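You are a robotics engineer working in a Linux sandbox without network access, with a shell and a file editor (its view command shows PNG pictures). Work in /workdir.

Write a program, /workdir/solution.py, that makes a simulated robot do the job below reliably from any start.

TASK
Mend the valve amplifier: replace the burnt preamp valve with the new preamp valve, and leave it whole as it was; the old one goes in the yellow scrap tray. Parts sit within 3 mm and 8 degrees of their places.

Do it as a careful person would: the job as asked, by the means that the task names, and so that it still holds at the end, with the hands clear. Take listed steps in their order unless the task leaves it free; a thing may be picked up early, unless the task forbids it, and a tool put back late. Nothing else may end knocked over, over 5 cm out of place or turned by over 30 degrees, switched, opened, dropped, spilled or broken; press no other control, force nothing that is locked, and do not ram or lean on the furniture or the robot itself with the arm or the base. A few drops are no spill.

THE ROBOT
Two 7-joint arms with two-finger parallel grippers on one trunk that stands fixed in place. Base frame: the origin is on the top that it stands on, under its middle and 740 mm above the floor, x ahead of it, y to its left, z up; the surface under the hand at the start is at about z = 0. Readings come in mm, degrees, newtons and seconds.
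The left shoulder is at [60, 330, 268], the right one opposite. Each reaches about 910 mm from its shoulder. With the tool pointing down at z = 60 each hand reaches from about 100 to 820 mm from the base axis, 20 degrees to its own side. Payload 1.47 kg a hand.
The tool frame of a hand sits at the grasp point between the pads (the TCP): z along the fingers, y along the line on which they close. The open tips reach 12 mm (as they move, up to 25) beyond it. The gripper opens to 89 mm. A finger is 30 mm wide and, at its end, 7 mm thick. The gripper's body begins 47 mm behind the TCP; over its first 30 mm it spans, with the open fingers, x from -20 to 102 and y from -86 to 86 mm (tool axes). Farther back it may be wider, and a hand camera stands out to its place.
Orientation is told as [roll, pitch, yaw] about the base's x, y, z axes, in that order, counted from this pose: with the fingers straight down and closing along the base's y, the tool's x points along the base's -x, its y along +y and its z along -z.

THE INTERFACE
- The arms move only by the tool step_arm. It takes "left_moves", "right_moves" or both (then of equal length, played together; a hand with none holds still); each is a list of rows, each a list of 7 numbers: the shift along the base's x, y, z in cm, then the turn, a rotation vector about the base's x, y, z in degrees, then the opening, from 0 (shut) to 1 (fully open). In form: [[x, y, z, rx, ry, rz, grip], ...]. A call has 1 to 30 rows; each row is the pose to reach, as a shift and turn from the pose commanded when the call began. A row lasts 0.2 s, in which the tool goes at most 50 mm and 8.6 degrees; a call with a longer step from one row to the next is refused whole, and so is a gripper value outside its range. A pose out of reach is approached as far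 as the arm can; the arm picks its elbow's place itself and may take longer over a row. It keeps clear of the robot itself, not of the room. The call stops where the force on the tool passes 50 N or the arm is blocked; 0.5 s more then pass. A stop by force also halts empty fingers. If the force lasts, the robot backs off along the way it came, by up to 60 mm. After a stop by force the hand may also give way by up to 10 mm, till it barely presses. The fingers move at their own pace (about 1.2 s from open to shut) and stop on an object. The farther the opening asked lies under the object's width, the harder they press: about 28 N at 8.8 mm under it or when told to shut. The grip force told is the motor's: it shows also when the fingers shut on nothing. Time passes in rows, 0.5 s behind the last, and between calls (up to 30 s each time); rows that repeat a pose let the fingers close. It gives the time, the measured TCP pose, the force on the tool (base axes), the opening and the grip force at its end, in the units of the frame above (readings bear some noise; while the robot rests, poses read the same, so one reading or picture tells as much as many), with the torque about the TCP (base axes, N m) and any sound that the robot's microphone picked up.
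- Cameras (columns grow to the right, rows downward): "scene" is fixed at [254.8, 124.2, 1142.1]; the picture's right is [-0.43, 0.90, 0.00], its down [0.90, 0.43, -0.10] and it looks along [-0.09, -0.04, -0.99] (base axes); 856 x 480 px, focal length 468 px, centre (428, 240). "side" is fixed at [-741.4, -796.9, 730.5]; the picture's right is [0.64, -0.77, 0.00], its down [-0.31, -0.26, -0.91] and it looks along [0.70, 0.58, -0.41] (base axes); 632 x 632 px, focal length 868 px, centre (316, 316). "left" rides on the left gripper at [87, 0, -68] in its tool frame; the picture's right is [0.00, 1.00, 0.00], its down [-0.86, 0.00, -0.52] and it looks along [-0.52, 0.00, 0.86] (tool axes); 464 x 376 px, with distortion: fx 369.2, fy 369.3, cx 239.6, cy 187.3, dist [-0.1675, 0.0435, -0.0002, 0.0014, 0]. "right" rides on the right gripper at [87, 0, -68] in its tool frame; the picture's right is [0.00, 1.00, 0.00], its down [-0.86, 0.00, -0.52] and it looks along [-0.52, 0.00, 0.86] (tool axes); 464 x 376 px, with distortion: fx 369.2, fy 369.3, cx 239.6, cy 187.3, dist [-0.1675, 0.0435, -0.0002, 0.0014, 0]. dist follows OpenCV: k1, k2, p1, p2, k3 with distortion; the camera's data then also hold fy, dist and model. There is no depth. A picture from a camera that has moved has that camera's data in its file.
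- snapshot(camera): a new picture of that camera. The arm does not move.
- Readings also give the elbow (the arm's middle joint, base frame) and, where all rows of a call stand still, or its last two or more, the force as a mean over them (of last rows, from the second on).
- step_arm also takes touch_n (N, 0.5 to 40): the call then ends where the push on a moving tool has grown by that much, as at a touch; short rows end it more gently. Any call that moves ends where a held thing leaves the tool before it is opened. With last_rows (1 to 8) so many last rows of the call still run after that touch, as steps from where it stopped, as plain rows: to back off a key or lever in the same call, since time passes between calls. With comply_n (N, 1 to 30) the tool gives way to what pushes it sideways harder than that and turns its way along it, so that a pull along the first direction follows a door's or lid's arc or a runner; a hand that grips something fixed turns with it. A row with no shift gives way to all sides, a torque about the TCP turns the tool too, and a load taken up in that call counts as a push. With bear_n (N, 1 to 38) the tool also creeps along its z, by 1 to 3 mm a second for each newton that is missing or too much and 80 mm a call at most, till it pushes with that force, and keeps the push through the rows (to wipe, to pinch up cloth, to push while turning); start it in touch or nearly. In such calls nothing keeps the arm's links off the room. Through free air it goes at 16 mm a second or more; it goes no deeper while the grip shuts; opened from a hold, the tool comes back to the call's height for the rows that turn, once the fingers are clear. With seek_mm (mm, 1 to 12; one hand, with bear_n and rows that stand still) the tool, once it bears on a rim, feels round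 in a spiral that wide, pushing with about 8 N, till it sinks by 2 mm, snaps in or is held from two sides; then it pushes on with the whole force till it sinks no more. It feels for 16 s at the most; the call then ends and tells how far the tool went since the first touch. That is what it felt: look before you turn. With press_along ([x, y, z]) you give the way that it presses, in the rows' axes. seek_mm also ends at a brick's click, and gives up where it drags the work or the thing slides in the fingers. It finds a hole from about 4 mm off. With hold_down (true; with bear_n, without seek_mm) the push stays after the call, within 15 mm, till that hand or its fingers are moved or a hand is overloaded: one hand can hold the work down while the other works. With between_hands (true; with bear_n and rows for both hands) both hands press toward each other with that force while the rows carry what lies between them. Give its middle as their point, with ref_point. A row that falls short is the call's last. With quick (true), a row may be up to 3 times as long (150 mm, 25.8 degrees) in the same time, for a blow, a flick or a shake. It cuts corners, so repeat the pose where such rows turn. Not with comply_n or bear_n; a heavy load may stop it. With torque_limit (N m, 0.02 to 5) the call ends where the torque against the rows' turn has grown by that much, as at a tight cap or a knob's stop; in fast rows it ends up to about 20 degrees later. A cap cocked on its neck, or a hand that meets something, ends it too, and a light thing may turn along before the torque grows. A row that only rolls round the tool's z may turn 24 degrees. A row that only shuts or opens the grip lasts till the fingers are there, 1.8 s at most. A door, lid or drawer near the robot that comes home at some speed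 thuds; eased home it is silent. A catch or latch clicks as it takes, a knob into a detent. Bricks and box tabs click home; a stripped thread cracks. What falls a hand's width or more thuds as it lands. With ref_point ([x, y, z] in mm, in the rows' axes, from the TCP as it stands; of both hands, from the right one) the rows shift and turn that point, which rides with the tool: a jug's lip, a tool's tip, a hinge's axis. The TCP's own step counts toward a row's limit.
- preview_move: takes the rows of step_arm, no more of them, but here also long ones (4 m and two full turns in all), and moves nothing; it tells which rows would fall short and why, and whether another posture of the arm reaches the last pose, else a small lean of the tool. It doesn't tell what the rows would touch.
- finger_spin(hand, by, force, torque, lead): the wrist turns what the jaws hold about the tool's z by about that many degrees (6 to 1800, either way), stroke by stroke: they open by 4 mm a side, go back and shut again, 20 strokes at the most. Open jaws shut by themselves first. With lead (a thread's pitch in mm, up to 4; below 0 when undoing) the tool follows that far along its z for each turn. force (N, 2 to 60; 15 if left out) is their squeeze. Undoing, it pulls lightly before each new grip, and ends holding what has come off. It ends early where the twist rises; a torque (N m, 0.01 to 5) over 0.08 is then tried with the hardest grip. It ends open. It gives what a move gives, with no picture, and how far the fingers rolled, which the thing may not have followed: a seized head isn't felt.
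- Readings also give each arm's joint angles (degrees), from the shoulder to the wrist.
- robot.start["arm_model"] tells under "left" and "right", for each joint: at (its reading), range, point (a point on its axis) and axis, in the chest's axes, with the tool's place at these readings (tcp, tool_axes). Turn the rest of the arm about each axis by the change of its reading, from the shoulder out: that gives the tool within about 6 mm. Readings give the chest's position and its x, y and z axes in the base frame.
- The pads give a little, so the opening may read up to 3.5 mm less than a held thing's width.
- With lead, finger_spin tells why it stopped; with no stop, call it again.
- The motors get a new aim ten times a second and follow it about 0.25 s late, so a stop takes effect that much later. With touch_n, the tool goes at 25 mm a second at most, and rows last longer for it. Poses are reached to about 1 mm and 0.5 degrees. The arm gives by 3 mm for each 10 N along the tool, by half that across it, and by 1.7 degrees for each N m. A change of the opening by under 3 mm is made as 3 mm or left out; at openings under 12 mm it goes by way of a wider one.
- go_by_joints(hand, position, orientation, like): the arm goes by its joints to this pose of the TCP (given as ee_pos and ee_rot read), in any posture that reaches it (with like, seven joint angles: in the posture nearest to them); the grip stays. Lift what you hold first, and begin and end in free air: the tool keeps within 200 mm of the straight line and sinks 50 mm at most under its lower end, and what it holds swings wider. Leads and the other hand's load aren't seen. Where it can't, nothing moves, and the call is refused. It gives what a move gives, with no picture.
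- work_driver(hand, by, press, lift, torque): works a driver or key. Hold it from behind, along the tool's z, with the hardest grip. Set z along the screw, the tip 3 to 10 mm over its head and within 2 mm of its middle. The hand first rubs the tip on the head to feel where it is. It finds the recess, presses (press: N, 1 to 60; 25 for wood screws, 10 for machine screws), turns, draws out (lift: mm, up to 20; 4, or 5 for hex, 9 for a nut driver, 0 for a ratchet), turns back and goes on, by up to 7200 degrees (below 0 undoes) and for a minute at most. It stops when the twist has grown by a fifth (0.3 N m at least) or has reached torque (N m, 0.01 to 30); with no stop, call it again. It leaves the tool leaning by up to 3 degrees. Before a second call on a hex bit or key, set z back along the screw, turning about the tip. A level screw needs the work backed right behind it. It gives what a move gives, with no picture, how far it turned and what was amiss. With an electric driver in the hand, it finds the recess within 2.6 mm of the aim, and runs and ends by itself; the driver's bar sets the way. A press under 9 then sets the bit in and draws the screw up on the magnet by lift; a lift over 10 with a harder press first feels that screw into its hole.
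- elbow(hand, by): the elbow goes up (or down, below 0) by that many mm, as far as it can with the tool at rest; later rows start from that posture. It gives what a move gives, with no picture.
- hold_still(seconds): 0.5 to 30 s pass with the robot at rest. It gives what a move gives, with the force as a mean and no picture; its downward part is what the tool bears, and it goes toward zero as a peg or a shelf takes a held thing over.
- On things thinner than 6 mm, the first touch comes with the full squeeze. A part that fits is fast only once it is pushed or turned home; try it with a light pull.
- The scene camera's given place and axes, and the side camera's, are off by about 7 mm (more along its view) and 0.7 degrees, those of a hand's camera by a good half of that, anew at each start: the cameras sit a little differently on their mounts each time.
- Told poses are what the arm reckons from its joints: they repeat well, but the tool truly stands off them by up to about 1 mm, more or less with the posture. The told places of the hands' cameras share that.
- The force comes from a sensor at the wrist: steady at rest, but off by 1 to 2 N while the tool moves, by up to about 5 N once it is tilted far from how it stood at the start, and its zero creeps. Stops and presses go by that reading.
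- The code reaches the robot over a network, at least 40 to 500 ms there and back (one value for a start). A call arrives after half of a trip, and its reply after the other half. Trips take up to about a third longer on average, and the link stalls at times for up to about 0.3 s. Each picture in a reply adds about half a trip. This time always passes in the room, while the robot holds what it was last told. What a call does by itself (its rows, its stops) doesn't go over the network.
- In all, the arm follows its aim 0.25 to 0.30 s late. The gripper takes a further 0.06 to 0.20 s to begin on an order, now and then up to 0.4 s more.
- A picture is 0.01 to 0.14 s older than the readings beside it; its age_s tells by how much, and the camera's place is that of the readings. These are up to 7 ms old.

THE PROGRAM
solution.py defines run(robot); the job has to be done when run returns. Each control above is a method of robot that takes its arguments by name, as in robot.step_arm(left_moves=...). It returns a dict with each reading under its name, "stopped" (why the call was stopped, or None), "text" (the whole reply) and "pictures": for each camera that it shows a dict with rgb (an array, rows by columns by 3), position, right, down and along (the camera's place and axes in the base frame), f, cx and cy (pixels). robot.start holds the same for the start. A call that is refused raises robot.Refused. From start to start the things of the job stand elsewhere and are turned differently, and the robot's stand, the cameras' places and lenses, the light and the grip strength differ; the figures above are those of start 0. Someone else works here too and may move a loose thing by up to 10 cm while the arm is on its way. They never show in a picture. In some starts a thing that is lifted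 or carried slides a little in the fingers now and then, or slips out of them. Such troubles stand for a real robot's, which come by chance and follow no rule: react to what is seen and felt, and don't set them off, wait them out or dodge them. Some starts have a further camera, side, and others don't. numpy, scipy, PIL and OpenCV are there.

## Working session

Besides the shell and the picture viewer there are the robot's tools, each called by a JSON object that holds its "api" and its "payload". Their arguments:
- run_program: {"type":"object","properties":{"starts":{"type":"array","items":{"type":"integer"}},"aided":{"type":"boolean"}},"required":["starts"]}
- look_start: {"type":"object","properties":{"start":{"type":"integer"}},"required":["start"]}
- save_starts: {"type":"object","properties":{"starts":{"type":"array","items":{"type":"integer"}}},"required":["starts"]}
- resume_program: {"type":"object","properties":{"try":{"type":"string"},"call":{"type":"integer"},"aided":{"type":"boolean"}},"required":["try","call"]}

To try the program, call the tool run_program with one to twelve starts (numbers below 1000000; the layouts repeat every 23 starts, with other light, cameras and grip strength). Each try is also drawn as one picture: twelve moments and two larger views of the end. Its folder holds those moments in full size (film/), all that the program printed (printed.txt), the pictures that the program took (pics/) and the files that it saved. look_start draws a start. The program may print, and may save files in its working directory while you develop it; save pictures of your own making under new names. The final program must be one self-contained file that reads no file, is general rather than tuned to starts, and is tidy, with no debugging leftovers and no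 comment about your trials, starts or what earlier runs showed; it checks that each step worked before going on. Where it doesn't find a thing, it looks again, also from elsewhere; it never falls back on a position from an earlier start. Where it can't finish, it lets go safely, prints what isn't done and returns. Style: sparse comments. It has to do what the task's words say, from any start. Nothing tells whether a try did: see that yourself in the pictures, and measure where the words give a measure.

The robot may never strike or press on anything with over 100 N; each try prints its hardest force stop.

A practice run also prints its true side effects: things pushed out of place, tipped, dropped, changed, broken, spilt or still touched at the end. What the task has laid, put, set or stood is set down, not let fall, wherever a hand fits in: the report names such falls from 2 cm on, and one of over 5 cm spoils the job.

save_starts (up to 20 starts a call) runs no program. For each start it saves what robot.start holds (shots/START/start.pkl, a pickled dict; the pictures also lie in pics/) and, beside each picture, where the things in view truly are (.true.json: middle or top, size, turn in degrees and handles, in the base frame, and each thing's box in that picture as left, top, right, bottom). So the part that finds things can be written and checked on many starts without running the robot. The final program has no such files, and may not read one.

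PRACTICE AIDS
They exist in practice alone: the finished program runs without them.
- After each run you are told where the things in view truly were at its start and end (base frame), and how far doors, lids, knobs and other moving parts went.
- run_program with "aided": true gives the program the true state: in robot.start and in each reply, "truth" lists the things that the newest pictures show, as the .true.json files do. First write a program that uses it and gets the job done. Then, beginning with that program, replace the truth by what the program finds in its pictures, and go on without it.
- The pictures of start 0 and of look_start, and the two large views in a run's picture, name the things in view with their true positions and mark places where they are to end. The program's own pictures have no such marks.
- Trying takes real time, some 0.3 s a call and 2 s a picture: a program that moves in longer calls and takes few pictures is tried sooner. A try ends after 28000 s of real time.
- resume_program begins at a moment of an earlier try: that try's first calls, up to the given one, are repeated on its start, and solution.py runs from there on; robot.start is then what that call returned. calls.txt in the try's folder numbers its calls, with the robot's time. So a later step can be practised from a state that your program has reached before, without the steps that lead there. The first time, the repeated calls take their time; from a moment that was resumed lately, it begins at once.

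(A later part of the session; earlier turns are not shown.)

```bash
sed -n 1200,1561p /tmp/final.py
```

```text
    def survey(self):
        arm, shift = self.arm, 15 * len(self.shots)
        if not self.shots:
            for q in np.array([[100., -30, -100, 95, 0, 70, -90], [150, -10, -168, 80, 0, 75, -90]]):
                self.other.by_joints(*self.other.forward(q)[:2], q)
        arm.move(arm.p + UP * max(400 - arm.p[2], 0), grip=OPEN)
        for x, y in ((230, 470), (230, 100), (210, -200)):
            p, T = self.aim(np.array([x + shift, y, 0.]), 180 - shift / 2, 560, 20)
            q = arm.posture(p, T)
            if (q is not None and arm.by_joints(p, T, q)) or self.travel(p, T):
                self.shots.append(self.take())
        check(self.shots, 'the table is out of view')
        pictures = [shot[0] for shot in self.shots]
        self.mount = measure_mount(pictures, self.told)
        self.grey = np.median([light_and_hue(picture['rgb'])[1] for picture in pictures], (0, 1, 2))
        far = self.map_table()
        self.align(far, self.look_round(self.cage.pose([0, 0, self.cage.ROOF]), 220))
        self.map_table()

    def align(self, far, near):
        """Fits the amplifier's place and the camera's tilt, which the fingers show only roughly, to all views at once."""
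        place = lambda x: self.amp.pose.moved(x[0], x[1], 0, x[2])

        def outline(x, view):
            hand = Pose(view.p, view.T)
            curves = self.cage.outline(place(x).moved(0, 0, DECK), view) + self.amp.outline(place(x), view) * (view in far)
            return [((hand @ Pose(R=spin(-x[3:])) @ hand.inverse())(points), colour) for points, colour in curves]

        x, share = fit(far + near, outline, np.zeros(6), [5, 5, 2, .5, .5, .5], WIDE)
        check(near and share > .45, 'the cage is not to be seen on the amplifier')
        self.mount = [spin(x[3:]) @ told for told in self.mount]
        self.place_amp(place(x))

    def map_table(self):
        room, views = self.room, [View(*shot, self.mount, OPEN, self.grey) for shot in self.shots]
        check(self.find_amp(views), 'the amplifier is not to be seen')
        check(self.find_tray(views), 'the scrap tray is not to be seen')
        score, board = room.match(views, 'green', 12, (44, 39))
        if score > .3:
            room.put('board', room.block(board, (50, 45), 12), room.disc(board.p, 20, 21))
        self.new.pose, self.new.lost = board if score > .3 else self.amp.pose.moved(0, -220), True
        self.cage.pose = self.amp.pose.moved(0, 0, DECK)
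        room.stamp(self.cage)
        room.scan(views)
        self.floor = Part.FLOOR
        return views

    def find_amp(self, views):
        amp, fits = Amplifier(), []
        score, chassis = self.room.match(views, 'red', 50, (72, 142))
        for turn in (0, 180):
            amp.pose = chassis.moved(0, 0, 0, turn).moved(-amp.BACK, 0)
            fits.append(amp.refit(views, [10, 10, .01, .01, .01, 4], reaches=(12, 8, 5, 3, 2)))
        pose, share = max(fits, key=itemgetter(1))
        if score > .3 and share > .3 and pose.gap(self.amp.pose) > 8:
            self.place_amp(pose)
        return score > .3 and share > .3

    def place_amp(self, pose):
        self.amp.pose, self.socket.pose = pose, pose.moved(0, self.amp.SOCKET, DECK)
        self.room.put('amplifier', *self.amp.heights(self.room))

    def find_tray(self, views):
        room = self.room
        score, tray = room.match(views, 'yellow', 18, (65, 50))
        if score > .6:
            self.tray = tray
            room.put('tray', room.block(tray, (66, 51), 26) - room.block(tray, (55, 40), 22))
        return score > .6

    def locate_tray(self):
        for i, place in enumerate([self.tray.p] + self.places_round(self.tray.p)):
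            views = self.look_round(place, 360 if i else 270, 1 if self.held else 2)
            if views and self.find_tray(views):
                return views
        raise Trouble('the scrap tray is nowhere to be seen')

    def spot_cage(self, views, place):
        """The cage's pose, or None: from its handle and roof where it stands, else from its silhouette."""
        cage, room, fits = Cage(), self.room, [(None, 0)]
        within = np.linalg.norm(room.xy - place[:2], axis=-1) < 200
        for level in (0, DECK):
            score, handle = room.match(views, 'wood', level + 104, (8, 26), within)
            cage.pose = handle.moved(0, 0, level)
            if score > .2:
                fits.append(cage.refit(views, [6, 6, 0, 0, 0, 8], reaches=(14, 10, 7, 4, 2, 2)))
        pose, share = max(fits, key=itemgetter(1))
        if share > .5:
            return pose
        score, cage.pose = CageFinder(views, room).search(place)
        if cage.pose.R[2, 2] < .5 and score > .75:
            return cage.pose
        pose, share = max(*fits, cage.refit(views, [4, 4, 4, 3, 3, 3], reaches=WIDE), key=itemgetter(1))
        return pose if share > .4 else None

    def locate_cage(self):
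        cage = self.cage
        self.room.put(cage.name)
        self.arm.move(grip=OPEN)
        for place in self.places_round(cage.middle())[:4]:
            views = self.look_round(place * [1, 1, 0] + UP * 110, 380)
            pose = views and self.spot_cage(views, place)
            if pose and pose.R[2, 2] < .985:
                place = pose([0, 0, 55])
                pose = self.spot_cage(self.look_round(place + UP * 20, 380) + views, place)
            if pose:
                cage.pose, cage.lost = pose.moved(0, 0, 0, 180 * (pose.R[:, 1] @ cage.pose.R[:, 1] < 0)), False
                return self.room.stamp(cage)
        raise Trouble('the cage is nowhere to be seen')

    def locate(self, part):
        if part is self.cage:
            return self.locate_cage()
        views = self.locate_rod(part, 4 if part is self.new else 3)
        if part is self.new and part.upright():
            part.find_stripe(views, self.room.without(part))

    def in_socket(self, part):
        return isinstance(part, Rod) and part.upright() and part.pose.gap(self.socket.pose.moved(0, 0, 4)) < 9

    def approach(self, part):
        """Brings the open hand over a part, and returns the place where it is to grip."""
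        if not self.in_socket(part):
            return self.reach_for(part)
        p, part.span = self.socket.pose([0, 0, part.GRIP + 2]), part.width
        self.arm.move(grip=part.width + 14)
        check(self.travel(p + HOVER * UP, self.socket.pose.R @ tool(0)), 'the socket is out of reach')
        return p

    def sight(self, part, view):
        """How a part has shifted from where it was thought to be, or None if it isn't there."""
        if isinstance(part, Valve) and self.in_socket(part):
            return Pose() if self.sight_socket(view) else None
        if isinstance(part, Valve) or (part is self.shield and abs(part.pose.R[2, 2]) < .985):
            finder = Finder(part, [view], self.room, part.middle())
            guesses, scores = finder.refine(finder.guess(part.pose).repeat(6, 0), 4, 1.2)
            return Pose() if scores[0] > -6 else None
        if part is self.cage and not part.upright():
            return Pose()
        pose, share = part.refit([view], part.RESTING, reaches=FAR)
        return pose @ part.pose.inverse() if share > .6 else None

    def sight_socket(self, view):
        pose, share = self.socket.refit([view], self.socket.RESTING, reaches=WIDE)
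        if share > .5 and self.socket.empty:
            self.socket.pose = pose
        return share > .5 and pose.gap(self.socket.pose) < 3

    def pick(self, part):
        arm = self.arm
        for doubts in range(3):
            before = part.middle()
            if part.lost or (part is self.new and not self.in_socket(part)):
                self.locate(part)
            found_again = doubts and np.linalg.norm(part.middle() - before) < 6
            p = self.approach(part)
            view = self.view()
            shift = self.sight(part, view)
            if not shift and part is self.shield and part.upright() and part.find_mouth(view):
                continue
            shift = shift or (found_again and Pose())
            if shift:
                part.pose = shift @ part.pose
                break
            self.lose(part)
        check(shift, f'the {part.name} is not where it was seen')
        part.lost, seated = True, self.in_socket(part)
        if seated and part is self.shield:
            self.socket.pose = Pose(part.pose.p, self.socket.pose.R)
        self.take_hold(part, shift(p), shift.R @ arm.T)
        self.settle(part)
        self.carry(part, 66 if seated else 100 if part is self.cage and part.pose.p[2] > 50 else 26)

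    def lose(self, part):
        part.lost = True
        self.arm.move(self.arm.p + UP * 60)
        views = part.pose.p[2] > DECK - 5 and self.look_round(self.amp.pose([30, 0, 150]), 370)
        if views:
            self.find_amp(views)

    def settle(self, part):
        """Works out where the closed fingers have brought a part that still rests on its place."""
        hand = Pose(self.arm.pos, self.arm.T)
        if isinstance(part, Rod) and part.span == part.width:
            local = hand.inverse() @ part.pose
            axis = unit(local.R[:, 2] * [1, 0, 1])
            part.pose = hand @ Pose(local([0, 0, 30]) * [1, 0, 1], spin(np.degrees(np.cross(local.R[:, 2], axis))) @ local.R)
            part.pose = part.pose.moved(0, 0, -30)
        part.marked = False
        if part is self.old or hand.R[:, 2] @ part.pose.R[:, 2] > -.998:
            return
        view = self.view()
        if part is self.new and not part.find_stripe([view], Room()):
            return
        pose, share = part.refit([view], part.GRIPPED, Pose(part.pose([0, 0, part.length]), hand.R), WIDE)
        if share > .3:
            part.pose, part.marked = pose, share > .5

    def park(self):
        places = {self.cage: ((45, 123), (60, 400)), self.shield: ((30, 30), (120, 200))}
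        half, near = places.get(self.held, ((40, 40), (150, -190)))
        near = self.amp.pose.moved(*near)
        if self.held is self.cage and self.in_hand.R[2, 2] > -.9:
            _, along, toward_handle = self.cage.pose.R.T
            half, near = (80, 123), Pose().moved(*(self.amp.pose([60, 570, 0]) - 60 * toward_handle)[:2], 0, bearing(along) - 90)
        elif self.in_hand.R[2, 2] > -.9:
            half, near = (45, 45), self.amp.pose.moved(30, 630)
        self.set_down(self.free_spots(half, near))

    def press_home(self, home, clear):
        """Lowers the held part from the height clear onto its home, pushes it in and lets go."""
        arm, part, snaps = self.arm, self.held, self.arm.snaps
        p, T = self.pose_for(home)
        arm.move(p + UP * clear, T, step=8, rest=2)
        above = self.lower(p, 4)
        if above > 13:
            arm.move(rest=8, bear_n=6, seek_mm=3)
            above = self.lower(np.r_[arm.p[:2], p[2]], 4)
        check(abs(above) < 13, f'the {part.name} does not go onto its place')
        for more, options in ((0, {}), (3, {}), (6, {}), (6, {'seek_mm': 3})):
            arm.move(rest=9, bear_n=part.PUSH + more, **options)
            if arm.snaps > snaps or arm.stopped:
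                break
        if not arm.stopped:
            arm.move(arm.p + UP * (part.PUSH + more) / 4, rest=1)
        check(arm.snaps > snaps, f'the {part.name} did not snap home')
        self.in_hand = Pose(arm.pos, arm.T).inverse() @ home
        self.let_go()
        view = self.view()
        if part is self.new:
            arm.move(T=self.socket.pose.R @ tool(0), rest=1)
            view = self.view()
            part.find_stripe([view], Room())
        pose, share = part.refit([view], part.SEATED)
        off = home.inverse() @ pose
        close = abs(np.r_[off.p, bearing(off.R[:, 0])]) < [2, 2, 5 if part is self.new else 3, 5]
        check(share > .5 and close.all(), f'the {part.name} does not sit right')

    def take_cage_off(self):
        self.pick(self.cage)
        self.shield.pose = self.socket.pose.moved(0, 0, 0, 180)
        self.room.stamp(self.shield)
        self.park()

    def take_shield_off(self):
        self.old.pose = self.socket.pose.moved(0, 0, 2)
        self.room.stamp(self.old)
        self.pick(self.shield)
        self.park()

    def scrapped(self):
        finder = Finder(self.old, self.locate_tray(), self.room, self.tray.p)
        guesses, scores = finder.search(85)
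        return scores[0] > -2 and (abs(self.tray.inverse()(finder.pose(guesses[0])([0, 0, 27]))) < [60, 45, 40]).all()

    def scrap_old_valve(self):
        if not (self.socket.empty and self.scrapped()):
            self.pick(self.old)
            self.socket.empty = True
            self.locate_tray()
            self.set_down([self.tray.moved(x, 0, 4) for x in (0, 25, -25)], stand=False)
            self.old.lost = True
            check(self.scrapped(), 'the burnt valve is not in the tray')

    def held_straight(self):
        x, _, z = self.in_hand([0, 0, self.held.GRIP])
        return self.in_hand.R[2, 2] < -.995 and abs(x) < 6 and z > -6

    def keyed(self):
        """Whether the new valve is held straight, with its stripe toward the camera."""
        return self.held_straight() and self.new.marked and abs(bearing(self.in_hand.R[:, 0])) < 30

    def pick_until(self, part, ready):
        """Picks a part up, and parks it and grips it anew until it is held the right way."""
        for _ in range(4):
            self.pick(part)
            if ready():
                return
            self.park()
        raise Trouble(f'the {part.name} could not be gripped the right way')

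    def fit_new_valve(self):
        valve = self.new
        self.pick_until(valve, self.keyed)
        home = lambda: self.socket.pose.moved(0, 0, 2, 180)
        check(self.travel(*self.pose_for(home().moved(0, 0, 42))), 'the socket is out of reach')
        view = self.view()
        check(self.sight_socket(view), 'the socket is not where it was')
        self.follow_held()
        check(valve.find_stripe([view], Room()), 'the stripe has turned out of view')
        self.in_hand = Pose(self.arm.pos, self.arm.T).inverse() @ valve.pose
        self.gauge(view)
        check(self.keyed(), 'the new valve has turned in the fingers')
        self.press_home(home(), 16)
        self.socket.empty = False

    def put_shield_on(self):
        self.pick_until(self.shield, self.held_straight)
        turn = bearing(DOWN @ self.in_hand.R[:, 0])
        home = self.socket.pose.moved(0, 0, 0, 180 if abs(turn) > 155 else turn)
        check(self.travel(*self.pose_for(home.moved(0, 0, 72))), 'the socket is out of reach')
        view = self.view()
        check(self.sight_socket(view), 'the socket is not where it was')
        self.gauge(view)
        self.press_home(home, 66)

    def put_cage_on(self):
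        self.pick_until(self.cage, self.held_straight)
        home = self.amp.pose.moved(0, 0, DECK)
        check(self.travel(*self.pose_for(home.moved(0, 0, 100))), 'the amplifier is out of reach')
        self.gauge(self.view())
        self.press_home(home, 90)

    def recover(self):
        """After trouble: notes where a dropped part should lie, sets a held one down, and frees the hand."""
        arm, part = self.arm, self.held
        if part and arm.width < part.span - 3:
            self.follow_held()
            self.held, part.lost = None, True
            part.pose = Pose().moved(*part.middle()[:2], 0, bearing(part.pose.R[:, 1]) - 90)
        elif not part and arm.grip == 0:
            arm.move(grip=arm.width + 14)
        if self.shield.lost and np.linalg.norm((self.shield.pose.p - self.socket.pose.p)[:2]) < 20:
            self.shield.pose, self.shield.lost = self.socket.pose.moved(0, 0, 0, 180), False
        arm.move(arm.p + UP * np.clip(260 - arm.p[2], 0, 100), step=10)
        if self.held:
            self.park()

    def attempt(self, step, tries=6):
        for _ in range(tries):
            try:
                if self.troubled:
                    self.recover()
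                self.troubled = False
                step()
                return True
            except (Trouble, self.robot.Refused) as trouble:
                print(f'Trouble: {trouble}.')
                self.troubled = True
        return False

    def withdraw(self):
        arm = self.arm
        if self.troubled:
            self.attempt(lambda: None, 2)
        if self.held:
            self.lower(arm.p * [1, 1, 0], 3)
            self.let_go()
        arm.move(arm.p + UP * max(320 - arm.p[2], 0))


def run(robot):
    job = Job(robot)
    steps = [(job.survey, 'find the amplifier'), (job.take_cage_off, 'take the cage off'),
             (job.take_shield_off, 'take the shield off'), (job.scrap_old_valve, 'put the burnt valve in the scrap tray'),
             (job.fit_new_valve, 'fit the new valve'), (job.put_shield_on, 'put the shield back'),
             (job.put_cage_on, 'put the cage back')]
    while steps and job.attempt(steps[0][0]):
        steps.pop(0)
    job.withdraw()
    print('Not done: ' + ', '.join(words for _, words in steps) + '.' if steps else 'The amplifier is mended.')
```

```bash
cd /workdir/dev; mkdir -p old/i; cp p*.py old/i/; awk 'length>120 {print FILENAME":"FNR": "length": "$0}' p1_core.py p2_view.py p3_*.py p4_job.py p5_steps.py | grep -v "log("; cat sub.py
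```

```text
p1_core.py:186: 121:             return 'every row is in reach' in self.robot.preview_move(**{f'{self.side}_moves': self.rows(poses)})['text']
p2_view.py:32: 121:     return [line([*corners[i], z], [*corners[i + 1], z], n + 2)[1:-1] for i, z in enumerate(np.broadcast_to(heights, 4))]
p2_view.py:83: 125:         self.K = np.array([[picture['f'], 0, picture['cx']], [0, picture.get('fy', picture['f']), picture['cy']], [0, 0, 1]])
p3_room.py:47: 128:         lean.top = np.max([ndimage.minimum_filter(top, 11 if name == 'leaflet' else 3) for name, top in self.things.items()], 0)
p3_sparts.py:7: 124:     RESTING, GRIPPED, CARRIED, SEATED = [3, 3, 0, 0, 0, 0], [2, .3, 0, 0, 0, 0], [1.5, .3, 3, 1, 4, 0], [.4, .4, 4, 0, 0, 0]
p3_sparts.py:46: 127:         blocks = [(self.BACK, 0, self.HALF, DECK), (-48, 19, (9, 36), 45), (71.5, 80, (23, 36), 119), (72, -88, (21, 27), 112)]
p3_sparts.py:66: 124:     RESTING, GRIPPED, CARRIED, SEATED = [3, 3, 0, 0, 0, 4], [2, .3, 0, 0, 0, 1], [1.5, .3, 3, 1, 4, 8], [.4, .4, 4, 0, 0, 2]
p3_sparts.py:155: 123:         return [(pose(circle(UP * self.length, UP, radius)), colour) for radius, colour in ((13.1, None), (5.5, -LIGHTER))]
p3_sparts.py:161: 130:         return [(0, self.width, self.pose([0, 0, 20]) - 21.5 * T[:, 2], T) for T in (tool(yaw, -46) for yaw in range(0, 360, 15))]
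p3_tfind.py:56: 124:                         foot=probe(1, x * (1 + gap), -y * (abs(facing) + gap)), neck=probe(0, x * .85, -y * (facing + gap)))
p3_tfind.py:66: 131:             light = probe(np.repeat([down - .05, down + .05], 9), np.tile(np.linspace(-.6, .6, 9), 2), 0)[..., 0].reshape(-1, 2, 9)
p3_tfind.py:75: 125:         found = dict(busy_cap=np.c_[cap[..., 1], inner['head'][..., 1]], busy_body=body[..., 1], busy_ground=outside[..., 1],
p3_tfind.py:87: 128:             red = probe(np.repeat([.6, .8], 11), np.tile(np.linspace(-1.25, 1.25, 11), 2), 0)[..., 2].reshape(-1, 2, 11).mean(1)
p3_tfind.py:90: 136:                          pins=comb(1.13) * sideways, comb_cap=comb(-.14) * sideways, busy_pins=probe(1.13, three, 0)[..., 1] * sideways,
p3_tfind.py:91: 131:                          busy_pip=(pip[:, :1, 1] - pip[:, 1:, 1]) * sideways, busy_beyond=probe(1.37, three, 0)[..., 1] * sideways,
p3_tfind.py:92: 125:                          bright_pins=np.tanh((probe(1.13, three, 0)[..., 0] - probe(.94, three, 0)[..., 0]) / .3) * sideways,
p3_tfind.py:93: 122:                          stripe=np.tanh((red[:, 1:-1] - np.maximum(red[:, 2:], red[:, :-2])).max(1, keepdims=True) / .15))
p3_tfind.py:104: 127:                          streak=np.tanh((body[..., 0].reshape(-1, 3, 3).max(2) - inner['side'][..., 0].mean(1)[:, None]) / .5))
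p3_tfind.py:106: 124:         return {name: values.mean(1) for name, values in found.items()}, seen & self.room.in_sight(view.eye, heads + 4 * UP)
p3_tfind.py:111: 127:         return {name: sum(traits[name] * seen for traits, seen in found) / np.maximum(count, 1) for name in found[0][0]}, count
p3_tfind.py:117: 135:         score = np.where(tilt == 0, *(sum(weight * traits.get(name, 1) for name, weight in looks.items()) for looks in self.rod.looks))
p3_tfind.py:133: 128:             seen = [sample(view.clear, view.pixel(heads)) * self.room.in_sight(view.eye, heads + 4 * UP) for view in self.views]
p3_tfind.py:134: 125:             busy = sum(sample(image, view.pixel(heads)) * share for view, image, share in zip(self.views, self.bustle, seen))
p3_ucage.py:13: 121:             low, high = (cv2.morphologyEx(view.light, way, np.ones((9, 9))) for way in (cv2.MORPH_OPEN, cv2.MORPH_CLOSE))
p3_ucage.py:26: 135:         probes = [place(points) for points in (self.rim - gap * self.signs, self.rim + gap * self.signs, handle, handle * [1, 2.4, 1])]
p4_job.py:86: 122:                 eye, T = target + spin([0, 0, side]) @ spin([0, -slant, 0]) @ UP * (distance + farther), tool(side + skew)
p4_job.py:100: 123:                 options.sort(key=lambda option: abs(option[0] - wanted) + sum(abs(option[0] - a) < 35 for a in used) * 150)
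p4_job.py:168: 129:                     cost += surcharge + abs(wrist - now) / 400 + 50 * (abs(wrist) > 165) + 30 * np.log1p(6 * (overlap > 0).sum())
p4_job.py:282: 127:                 if self.fits(p, T, hull, self.room) and not (steep and (abs(wrist) < 80 or wide.depth(arm.forearm(p, T)) > 0)):
p4_job.py:288: 127:                 if steep and not (self.travel(p + UP * 230, tool(swing_twist(T)[1])) and self.travel(p + UP * 200, T, then=p)):
p5_steps.py:32: 122:         """Fits the amplifier's place and the camera's tilt, which the fingers show only roughly, to all views at once."""
p5_steps.py:37: 123:             curves = self.cage.outline(place(x).moved(0, 0, DECK), view) + self.amp.outline(place(x), view) * (view in far)
p5_steps.py:210: 125:             part.pose = hand @ Pose(local([0, 0, 30]) * [1, 0, 1], spin(np.degrees(np.cross(local.R[:, 2], axis))) @ local.R)
p5_steps.py:229: 129:             half, near = (80, 123), Pose().moved(*(self.amp.pose([60, 570, 0]) - 60 * toward_handle)[:2], 0, bearing(along) - 90)
p5_steps.py:388: 122:              (job.take_shield_off, 'take the shield off'), (job.scrap_old_valve, 'put the burnt valve in the scrap tray'),
def sub(f,*pairs):
    f='/workdir/dev/'+f; s=open(f).read()
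    for a,b in zip(pairs[::2],pairs[1::2]):
        assert a in s,(f,a); s=s.replace(a,b)
    open(f,'w').write(s)
```

{"api": "run_program", "payload": {"starts": [312,313,314,315,316,317,318,319,320,321,322,323], "aided": true}}

```text
start 312: the program ran to its end; ended at 318 s after 159 calls; force stops 0; side effects: none; picture: runs/049_start312/film.png
truly, at the start (base frame, mm): new preamp valve middle [120.0, -114.0, 39.0], turned -14.0 degrees; valve cage middle [135.0, 70.0, 115.0], turned -90.0 degrees; yellow scrap tray top [265.0, -282.0, 4.0], turned 90.0 degrees; amplifier leaflet middle [458.0, 160.0, 133.0], turned -72.0 degrees; blue mini plug middle [374.0, -138.0, 5.0], turned 90.0 degrees; blue mini plug middle [374.0, -172.0, 5.0], turned 90.0 degrees; blue mini plug middle [374.0, -102.0, 5.0], turned 90.0 degrees; blue mini plug middle [374.0, -208.0, 5.0], turned 90.0 degrees; blue harness lead middle [449.0, -119.0, 2.0]; blue mini plug middle [374.0, -242.0, 5.0], turned 90.0 degrees; blue harness lead middle [449.0, -189.0, 2.0]; blue mini plug middle [374.0, -278.0, 5.0], turned 90.0 degrees; blue harness lead middle [449.0, -259.0, 2.0]; yellow scrap tray middle [265.0, -282.0, 13.0], turned -90.0 degrees; valve amplifier middle [158.0, 70.0, 59.0], turned -90.0 degrees
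truly, at the end (base frame, mm): new preamp valve middle [135.0, 126.0, 89.0], turned -91.0 degrees; valve cage middle [135.0, 70.0, 115.0], turned -90.0 degrees; burnt preamp valve middle [266.0, -282.0, 31.0], turned -88.0 degrees; yellow scrap tray top [265.0, -282.0, 4.0], turned 90.0 degrees; valve amplifier middle [158.0, 70.0, 59.0], turned -90.0 degrees; spare valve board middle [95.0, -155.0, 11.0], turned -86.0 degrees; amplifier leaflet middle [458.0, 160.0, 133.0], turned -72.0 degrees; blue mini plug middle [374.0, -102.0, 5.0], turned 90.0 degrees; blue mini plug middle [374.0, -138.0, 5.0], turned 90.0 degrees
The amplifier is mended.

start 313: the program ran to its end; ended at 342 s after 181 calls; force stops 0; side effects: none; picture: runs/049_start313/film.png
truly, at the start (base frame, mm): new preamp valve middle [117.0, -235.0, 39.0], turned 1.0 degrees; valve cage middle [135.0, 20.0, 115.0], turned -90.0 degrees; yellow scrap tray top [265.0, -332.0, 4.0], turned 90.0 degrees; amplifier leaflet middle [447.0, 83.0, 133.0], turned -87.0 degrees; blue mini plug middle [374.0, -292.0, 5.0], turned 90.0 degrees; blue mini plug middle [374.0, -328.0, 5.0], turned 90.0 degrees; blue mini plug middle [374.0, -258.0, 5.0], turned 90.0 degrees; blue mini plug middle [374.0, -222.0, 5.0], turned 90.0 degrees; yellow scrap tray middle [265.0, -332.0, 13.0], turned -90.0 degrees; blue harness lead middle [449.0, -309.0, 2.0]; blue mini plug middle [374.0, -188.0, 5.0], turned 90.0 degrees; blue harness lead middle [449.0, -239.0, 2.0]; blue mini plug middle [374.0, -152.0, 5.0], turned 90.0 degrees; blue harness lead middle [449.0, -169.0, 2.0]; valve amplifier middle [158.0, 20.0, 59.0], turned -90.0 degrees; spare valve board middle [113.0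, -206.0, 11.0], turned -97.0 degrees
truly, at the end (base frame, mm): new preamp valve middle [135.0, 76.0, 89.0], turned -89.0 degrees; valve cage middle [135.0, 20.0, 115.0], turned -90.0 degrees; burnt preamp valve middle [267.0, -333.0, 31.0], turned -88.0 degrees; yellow scrap tray top [265.0, -332.0, 4.0], turned 90.0 degrees; valve amplifier middle [158.0, 20.0, 59.0], turned -90.0 degrees; spare valve board middle [113.0, -206.0, 11.0], turned -97.0 degrees; amplifier leaflet middle [447.0, 83.0, 133.0], turned -87.0 degrees; blue mini plug middle [374.0, -152.0, 5.0], turned 90.0 degrees; blue mini plug middle [374.0, -188.0, 5.0], turned 90.0 degrees
The amplifier is mended.

start 314: the program ran to its end; ended at 263 s after 169 calls; force stops 0; side effects: none; picture: runs/049_start314/film.png
truly, at the start (base frame, mm): new preamp valve middle [104.0, -179.0, 39.0], turned -86.0 degrees; power valve middle [135.0, 20.0, 100.0], turned -90.0 degrees; rectifier valve middle [135.0, -36.0, 96.0], turned -90.0 degrees; valve shield middle [135.0, 76.0, 89.0], turned -90.0 degrees; valve cage middle [135.0, 20.0, 115.0], turned -90.0 degrees; yellow scrap tray top [265.0, -332.0, 4.0], turned 90.0 degrees; amplifier leaflet middle [466.0, 103.0, 133.0], turned -92.0 degrees; blue mini plug middle [374.0, -222.0, 5.0], turned 90.0 degrees; blue mini plug middle [374.0, -188.0, 5.0], turned 90.0 degrees; blue mini plug middle [374.0, -258.0, 5.0], turned 90.0 degrees; blue mini plug middle [374.0, -152.0, 5.0], turned 90.0 degrees; blue mini plug middle [374.0, -292.0, 5.0], turned 90.0 degrees; blue mini plug middle [374.0, -328.0, 5.0], turned 90.0 degrees; yellow scrap tray middle [265.0, -332.0, 13.0], turned -90.0 degrees; blue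 harness lead middle [449.0, -239.0, 2.0]; valve amplifier middle [158.0, 20.0, 59.0], turned -90.0 degrees
truly, at the end (base frame, mm): new preamp valve middle [135.0, 76.0, 89.0], turned -90.0 degrees; power valve middle [135.0, 20.0, 100.0], turned -90.0 degrees; rectifier valve middle [135.0, -36.0, 96.0], turned -90.0 degrees; valve shield middle [135.0, 76.0, 89.0], turned -95.0 degrees; valve cage middle [135.0, 20.0, 115.0], turned -90.0 degrees; burnt preamp valve middle [267.0, -332.0, 31.0], turned -88.0 degrees; yellow scrap tray top [265.0, -332.0, 4.0], turned 90.0 degrees; valve amplifier middle [158.0, 20.0, 59.0], turned -90.0 degrees; spare valve board middle [109.0, -214.0, 11.0], turned -80.0 degrees; amplifier leaflet middle [466.0, 103.0, 133.0], turned -92.0 degrees; blue mini plug middle [374.0, -152.0, 5.0], turned 90.0 degrees; blue mini plug middle [374.0, -188.0, 5.0], turned 90.0 degrees
The amplifier is mended.

start 315: the program ran to its end; ended at 312 s after 180 calls; force stops 0; side effects: none; picture: runs/049_start315/film.png
truly, at the start (base frame, mm): new preamp valve middle [156.0, -268.0, 27.0], turned -16.0 degrees; valve cage middle [135.0, 20.0, 115.0], turned -90.0 degrees; yellow scrap tray top [265.0, -332.0, 4.0], turned 90.0 degrees; amplifier leaflet middle [456.0, 192.0, 133.0], turned -95.0 degrees; blue mini plug middle [374.0, -328.0, 5.0], turned 90.0 degrees; blue mini plug middle [374.0, -292.0, 5.0], turned 90.0 degrees; yellow scrap tray middle [265.0, -332.0, 13.0], turned -90.0 degrees; blue mini plug middle [374.0, -258.0, 5.0], turned 90.0 degrees; blue mini plug middle [374.0, -222.0, 5.0], turned 90.0 degrees; blue harness lead middle [449.0, -309.0, 2.0]; blue mini plug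 middle [374.0, -188.0, 5.0], turned 90.0 degrees; blue harness lead middle [449.0, -239.0, 2.0]; blue mini plug middle [374.0, -152.0, 5.0], turned 90.0 degrees; blue harness lead middle [449.0, -169.0, 2.0]
truly, at the end (base frame, mm): new preamp valve middle [135.0, 76.0, 89.0], turned -88.0 degrees; valve cage middle [135.0, 20.0, 115.0], turned -90.0 degrees; burnt preamp valve middle [265.0, -330.0, 31.0], turned -79.0 degrees; yellow scrap tray top [265.0, -332.0, 4.0], turned 90.0 degrees; valve amplifier middle [158.0, 20.0, 59.0], turned -90.0 degrees; spare valve board middle [100.0, -210.0, 11.0], turned -90.0 degrees; amplifier leaflet middle [456.0, 192.0, 133.0], turned -95.0 degrees; blue mini plug middle [374.0, -152.0, 5.0], turned 90.0 degrees; blue mini plug middle [374.0, -188.0, 5.0], turned 90.0 degrees
The amplifier is mended.

start 316: the program ran to its end; ended at 326 s after 198 calls; force stops 0; side effects: none; picture: runs/049_start316/film.png
truly, at the start (base frame, mm): new preamp valve middle [131.0, -238.0, 39.0], turned 111.0 degrees; power valve middle [135.0, 20.0, 100.0], turned -90.0 degrees; rectifier valve middle [135.0, -36.0, 96.0], turned -90.0 degrees; valve shield middle [135.0, 76.0, 89.0], turned -90.0 degrees; valve cage middle [135.0, 20.0, 115.0], turned -90.0 degrees; yellow scrap tray top [265.0, -332.0, 4.0], turned 90.0 degrees; amplifier leaflet middle [445.0, 134.0, 133.0], turned -94.0 degrees; blue mini plug middle [374.0, -222.0, 5.0], turned 90.0 degrees; blue mini plug middle [374.0, -258.0, 5.0], turned 90.0 degrees; blue mini plug middle [374.0, -188.0, 5.0], turned 90.0 degrees; blue mini plug middle [374.0, -292.0, 5.0], turned 90.0 degrees; yellow scrap tray middle [265.0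, -332.0, 13.0], turned -90.0 degrees; blue mini plug middle [374.0, -152.0, 5.0], turned 90.0 degrees; blue mini plug middle [374.0, -328.0, 5.0], turned 90.0 degrees; blue harness lead middle [449.0, -240.0, 2.0]; valve amplifier middle [158.0, 20.0, 59.0], turned -90.0 degrees
truly, at the end (base frame, mm): new preamp valve middle [135.0, 76.0, 89.0], turned -92.0 degrees; power valve middle [135.0, 20.0, 100.0], turned -90.0 degrees; rectifier valve middle [135.0, -36.0, 96.0], turned -90.0 degrees; valve shield middle [135.0, 76.0, 89.0], turned -98.0 degrees; valve cage middle [135.0, 20.0, 115.0], turned -90.0 degrees; burnt preamp valve middle [267.0, -330.0, 31.0], turned -81.0 degrees; yellow scrap tray top [265.0, -332.0, 4.0], turned 90.0 degrees; valve amplifier middle [158.0, 20.0, 59.0], turned -90.0 degrees; spare valve board middle [116.0, -203.0, 11.0], turned -80.0 degrees; amplifier leaflet middle [445.0, 134.0, 133.0], turned -94.0 degrees
The amplifier is mended.

start 317: the program ran to its end; ended at 395 s after 251 calls; force stops 0; side effects: none; picture: runs/049_start317/film.png
truly, at the start (base frame, mm): new preamp valve middle [35.0, -217.0, 10.0], turned 95.0 degrees; power valve middle [135.0, 20.0, 100.0], turned -90.0 degrees; rectifier valve middle [135.0, -36.0, 96.0], turned -90.0 degrees; valve shield middle [135.0, 76.0, 89.0], turned -90.0 degrees; valve cage middle [135.0, 20.0, 115.0], turned -90.0 degrees; yellow scrap tray top [265.0, -332.0, 4.0], turned 90.0 degrees; blue mini plug middle [374.0, -292.0, 5.0], turned 90.0 degrees; blue mini plug middle [374.0, -328.0, 5.0], turned 90.0 degrees; blue mini plug middle [374.0, -258.0, 5.0], turned 90.0 degrees; yellow scrap tray middle [265.0,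 -332.0, 13.0], turned -90.0 degrees; blue mini plug middle [374.0, -222.0, 5.0], turned 90.0 degrees; blue harness lead middle [449.0, -309.0, 2.0]; blue mini plug middle [374.0, -188.0, 5.0], turned 90.0 degrees; blue harness lead middle [449.0, -239.0, 2.0]; blue mini plug middle [374.0, -152.0, 5.0], turned 90.0 degrees; blue harness lead middle [449.0, -169.0, 2.0]
truly, at the end (base frame, mm): new preamp valve middle [135.0, 76.0, 89.0], turned -89.0 degrees; power valve middle [135.0, 20.0, 100.0], turned -90.0 degrees; rectifier valve middle [135.0, -36.0, 96.0], turned -90.0 degrees; valve shield middle [135.0, 76.0, 89.0], turned -91.0 degrees; valve cage middle [135.0, 20.0, 115.0], turned -90.0 degrees; burnt preamp valve middle [267.0, -333.0, 31.0], turned -88.0 degrees; yellow scrap tray top [265.0, -332.0, 4.0], turned 90.0 degrees; valve amplifier middle [158.0, 20.0, 59.0], turned -90.0 degrees; spare valve board middle [126.0, -211.0, 11.0], turned -80.0 degrees; amplifier leaflet middle [447.0, 123.0, 133.0], turned -94.0 degrees; blue mini plug middle [374.0, -152.0, 5.0], turned 90.0 degrees; blue mini plug middle [374.0, -188.0, 5.0], turned 90.0 degrees
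Trouble: the cage did not come up.
The amplifier is mended.

start 318: the program ran to its end; ended at 338 s after 193 calls; force stops 0; side effects: none; picture: runs/049_start318/film.png
truly, at the start (base frame, mm): new preamp valve middle [195.0, -240.0, 10.0], turned 97.0 degrees; power valve middle [135.0, 20.0, 100.0], turned -90.0 degrees; rectifier valve middle [135.0, -36.0, 96.0], turned -90.0 degrees; valve cage middle [135.0, 20.0, 115.0], turned -90.0 degrees; yellow scrap tray top [265.0, -332.0, 4.0], turned 90.0 degrees; amplifier leaflet middle [443.0, 84.0, 133.0], turned -87.0 degrees; valve amplifier middle [158.0, 20.0, 59.0], turned -90.0 degrees; blue mini plug middle [374.0, -152.0, 5.0], turned 90.0 degrees; blue harness lead middle [449.0, -169.0, 2.0]; blue mini plug middle [374.0, -188.0, 5.0], turned 90.0 degrees; blue mini plug middle [374.0, -292.0, 5.0], turned 90.0 degrees; blue mini plug middle [374.0, -258.0, 5.0], turned 90.0 degrees; blue mini plug middle [374.0, -328.0, 5.0], turned 90.0 degrees; blue mini plug middle [374.0, -222.0, 5.0], turned 90.0 degrees; yellow scrap tray middle [265.0, -332.0, 13.0], turned -90.0 degrees; blue harness lead middle [449.0, -309.0, 2.0]
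truly, at the end (base frame, mm): new preamp valve middle [135.0, 76.0, 89.0], turned -89.0 degrees; power valve middle [135.0, 20.0, 100.0], turned -90.0 degrees; rectifier valve middle [135.0, -36.0, 96.0], turned -90.0 degrees; valve cage middle [135.0, 20.0, 115.0], turned -90.0 degrees; burnt preamp valve middle [268.0, -334.0, 31.0], turned -89.0 degrees; yellow scrap tray top [265.0, -332.0, 4.0], turned 90.0 degrees; valve amplifier middle [158.0, 20.0, 59.0], turned -90.0 degrees; amplifier leaflet middle [443.0, 84.0, 133.0], turned -87.0 degrees; spare valve board middle [102.0, -213.0, 11.0], turned -91.0 degrees; blue mini plug middle [374.0, -152.0, 5.0], turned 90.0 degrees; blue mini plug middle [374.0, -188.0, 5.0], turned 90.0 degrees
The amplifier is mended.

start 319: the program ran to its end; ended at 397 s after 203 calls; force stops 0; side effects: none; picture: runs/049_start319/film.png
truly, at the start (base frame, mm): new preamp valve middle [108.0, -210.0, 27.0], turned 6.0 degrees; power valve middle [135.0, 70.0, 100.0], turned -90.0 degrees; rectifier valve middle [135.0, 14.0, 96.0], turned -90.0 degrees; valve shield middle [135.0, 126.0, 89.0], turned -90.0 degrees; valve cage middle [135.0, 70.0, 115.0], turned -90.0 degrees; yellow scrap tray top [265.0, -282.0, 4.0], turned 90.0 degrees; amplifier leaflet middle [444.0, 186.0, 133.0], turned -93.0 degrees; blue mini plug middle [374.0, -138.0, 5.0], turned 90.0 degrees; blue mini plug middle [374.0, -172.0, 5.0], turned 90.0 degrees; blue mini plug middle [374.0, -102.0, 5.0], turned 90.0 degrees; blue mini plug middle [374.0, -208.0, 5.0], turned 90.0 degrees; blue mini plug middle [374.0, -242.0, 5.0], turned 90.0 degrees; blue harness lead middle [449.0, -119.0, 2.0]; blue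 harness lead middle [449.0, -189.0, 2.0]; blue mini plug middle [374.0, -278.0, 5.0], turned 90.0 degrees; blue harness lead middle [449.0, -259.0, 2.0]
truly, at the end (base frame, mm): new preamp valve middle [135.0, 126.0, 89.0], turned -88.0 degrees; power valve middle [135.0, 70.0, 100.0], turned -90.0 degrees; rectifier valve middle [135.0, 14.0, 96.0], turned -90.0 degrees; valve shield middle [135.0, 126.0, 89.0], turned -90.0 degrees; valve cage middle [135.0, 70.0, 115.0], turned -90.0 degrees; burnt preamp valve middle [266.0, -282.0, 31.0], turned -88.0 degrees; yellow scrap tray top [265.0, -282.0, 4.0], turned 90.0 degrees; valve amplifier middle [158.0, 70.0, 59.0], turned -90.0 degrees; spare valve board middle [116.0, -149.0, 11.0], turned -98.0 degrees; amplifier leaflet middle [444.0, 186.0, 133.0], turned -93.0 degrees; blue mini plug middle [374.0, -102.0, 5.0], turned 90.0 degrees; blue mini plug middle [374.0, -138.0, 5.0], turned 90.0 degrees
Trouble: the new valve does not sit right.
The amplifier is mended.

start 320: the program ran to its end; ended at 265 s after 158 calls; force stops 0; side effects: none; picture: runs/049_start320/film.png
truly, at the start (base frame, mm): new preamp valve middle [146.0, -201.0, 39.0], turned 45.0 degrees; power valve middle [135.0, 20.0, 100.0], turned -90.0 degrees; rectifier valve middle [135.0, -36.0, 96.0], turned -90.0 degrees; valve shield middle [135.0, 76.0, 89.0], turned -90.0 degrees; valve cage middle [135.0, 20.0, 115.0], turned -90.0 degrees; yellow scrap tray top [265.0, -332.0, 4.0], turned 90.0 degrees; amplifier leaflet middle [464.0, 131.0, 133.0], turned -85.0 degrees; blue mini plug middle [374.0, -222.0, 5.0], turned 90.0 degrees; blue mini plug middle [374.0, -258.0, 5.0], turned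 90.0 degrees; blue mini plug middle [374.0, -188.0, 5.0], turned 90.0 degrees; blue mini plug middle [374.0, -292.0, 5.0], turned 90.0 degrees; blue mini plug middle [374.0, -152.0, 5.0], turned 90.0 degrees
truly, at the end (base frame, mm): new preamp valve middle [135.0, 76.0, 89.0], turned -90.0 degrees; power valve middle [135.0, 20.0, 100.0], turned -90.0 degrees; rectifier valve middle [135.0, -36.0, 96.0], turned -90.0 degrees; valve shield middle [135.0, 76.0, 89.0], turned -91.0 degrees; valve cage middle [135.0, 20.0, 115.0], turned -90.0 degrees; burnt preamp valve middle [266.0, -330.0, 31.0], turned -93.0 degrees; yellow scrap tray top [265.0, -332.0, 4.0], turned 90.0 degrees; valve amplifier middle [158.0, 20.0, 59.0], turned -90.0 degrees; spare valve board middle [110.0, -197.0, 11.0], turned -89.0 degrees; amplifier leaflet middle [464.0, 131.0, 133.0], turned -85.0 degrees; blue mini plug middle [374.0, -152.0, 5.0], turned 90.0 degrees; blue mini plug middle [374.0, -188.0, 5.0], turned 90.0 degrees
The amplifier is mended.

start 321: the program ran to its end; ended at 321 s after 185 calls; force stops 0; side effects: none; picture: runs/049_start321/film.png
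truly, at the start (base frame, mm): new preamp valve middle [156.0, -260.0, 39.0], turned 83.0 degrees; power valve middle [135.0, 20.0, 100.0], turned -90.0 degrees; rectifier valve middle [135.0, -36.0, 96.0], turned -90.0 degrees; valve shield middle [135.0, 76.0, 89.0], turned -90.0 degrees; valve cage middle [135.0, 20.0, 115.0], turned -90.0 degrees; yellow scrap tray top [265.0, -332.0, 4.0], turned 90.0 degrees; amplifier leaflet middle [459.0, 124.0, 133.0], turned -87.0 degrees; blue mini plug middle [374.0, -292.0, 5.0], turned 90.0 degrees; blue mini plug middle [374.0, -258.0, 5.0], turned 90.0 degrees; blue mini plug middle [374.0, -328.0, 5.0], turned 90.0 degrees; blue mini plug middle [374.0, -222.0, 5.0], turned 90.0 degrees; blue mini plug middle [374.0, -188.0, 5.0], turned 90.0 degrees; blue harness lead middle [449.0, -309.0, 2.0]; blue harness lead middle [449.0, -239.0, 2.0]; yellow scrap tray middle [265.0, -332.0, 13.0], turned -90.0 degrees; blue mini plug middle [374.0, -152.0, 5.0], turned 90.0 degrees
truly, at the end (base frame, mm): new preamp valve middle [135.0, 76.0, 89.0], turned -90.0 degrees; power valve middle [135.0, 20.0, 100.0], turned -90.0 degrees; rectifier valve middle [135.0, -36.0, 96.0], turned -90.0 degrees; valve shield middle [135.0, 76.0, 89.0], turned -90.0 degrees; valve cage middle [135.0, 20.0, 115.0], turned -90.0 degrees; burnt preamp valve middle [267.0, -333.0, 31.0], turned -88.0 degrees; yellow scrap tray top [265.0, -332.0, 4.0], turned 90.0 degrees; valve amplifier middle [158.0, 20.0, 59.0], turned -90.0 degrees; spare valve board middle [130.0, -218.0, 11.0], turned -85.0 degrees; amplifier leaflet middle [459.0, 124.0, 133.0], turned -87.0 degrees; blue mini plug middle [374.0, -152.0, 5.0], turned 90.0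 degrees; blue mini plug middle [374.0, -188.0, 5.0], turned 90.0 degrees
The amplifier is mended.

start 322: the program ran to its end; ended at 349 s after 196 calls; force stops 0; side effects: none; picture: runs/049_start322/film.png
truly, at the start (base frame, mm): new preamp valve middle [107.0, -235.0, 39.0], turned -140.0 degrees; valve shield middle [135.0, 76.0, 89.0], turned -90.0 degrees; valve cage middle [135.0, 20.0, 115.0], turned -90.0 degrees; yellow scrap tray top [265.0, -332.0, 4.0], turned 90.0 degrees; amplifier leaflet middle [458.0, 176.0, 133.0], turned -109.0 degrees; blue mini plug middle [374.0, -222.0, 5.0], turned 90.0 degrees; blue mini plug middle [374.0, -258.0, 5.0], turned 90.0 degrees; blue mini plug middle [374.0, -188.0, 5.0], turned 90.0 degrees; blue mini plug middle [374.0, -292.0, 5.0], turned 90.0 degrees; blue mini plug middle [374.0, -152.0, 5.0], turned 90.0 degrees; yellow scrap tray middle [265.0, -332.0, 13.0], turned -90.0 degrees; blue mini plug middle [374.0, -328.0, 5.0], turned 90.0 degrees; blue harness lead middle [449.0, -169.0, 2.0]; blue harness lead middle [449.0, -239.0, 2.0]
truly, at the end (base frame, mm): new preamp valve middle [135.0, 76.0, 89.0], turned -91.0 degrees; valve shield middle [135.0, 76.0, 89.0], turned -86.0 degrees; valve cage middle [135.0, 20.0, 115.0], turned -90.0 degrees; burnt preamp valve middle [267.0, -333.0, 31.0], turned -104.0 degrees; yellow scrap tray top [265.0, -332.0, 4.0], turned 90.0 degrees; valve amplifier middle [158.0, 20.0, 59.0], turned -90.0 degrees; spare valve board middle [111.0, -202.0, 11.0], turned -77.0 degrees; amplifier leaflet middle [458.0, 176.0, 133.0], turned -109.0 degrees; blue mini plug middle [374.0, -152.0, 5.0], turned 90.0 degrees;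 blue mini plug middle [374.0, -188.0, 5.0], turned 90.0 degrees
The amplifier is mended.

start 323: the program ran to its end; ended at 272 s after 156 calls; force stops 0; side effects: none; picture: runs/049_start323/film.png
truly, at the start (base frame, mm): new preamp valve middle [131.0, -202.0, 39.0], turned -113.0 degrees; valve shield middle [135.0, 76.0, 89.0], turned -90.0 degrees; valve cage middle [135.0, 20.0, 115.0], turned -90.0 degrees; yellow scrap tray top [265.0, -332.0, 4.0], turned 90.0 degrees; amplifier leaflet middle [460.0, 140.0, 133.0], turned -88.0 degrees; yellow scrap tray middle [265.0, -332.0, 13.0], turned -90.0 degrees; blue mini plug middle [374.0, -258.0, 5.0], turned 90.0 degrees; blue mini plug middle [374.0, -292.0, 5.0], turned 90.0 degrees; blue mini plug middle [374.0, -222.0, 5.0], turned 90.0 degrees; blue mini plug middle [374.0, -188.0, 5.0], turned 90.0 degrees; blue mini plug middle [374.0, -328.0, 5.0], turned 90.0 degrees; blue mini plug middle [374.0, -152.0, 5.0], turned 90.0 degrees; blue harness lead middle [449.0, -240.0, 2.0]; blue harness lead middle [449.0, -310.0, 2.0]
truly, at the end (base frame, mm): new preamp valve middle [135.0, 76.0, 89.0], turned -91.0 degrees; valve shield middle [135.0, 76.0, 89.0], turned -90.0 degrees; valve cage middle [135.0, 20.0, 115.0], turned -90.0 degrees; burnt preamp valve middle [267.0, -334.0, 31.0], turned -88.0 degrees; yellow scrap tray top [265.0, -332.0, 4.0], turned 90.0 degrees; valve amplifier middle [158.0, 20.0, 59.0], turned -90.0 degrees; spare valve board middle [88.0, -197.0, 11.0], turned -93.0 degrees; amplifier leaflet middle [460.0, 140.0, 133.0], turned -88.0 degrees; blue mini plug middle [374.0, -152.0, 5.0], turned 90.0 degrees; blue mini plug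 middle [374.0, -188.0, 5.0], turned 90.0 degrees
The amplifier is mended.
```

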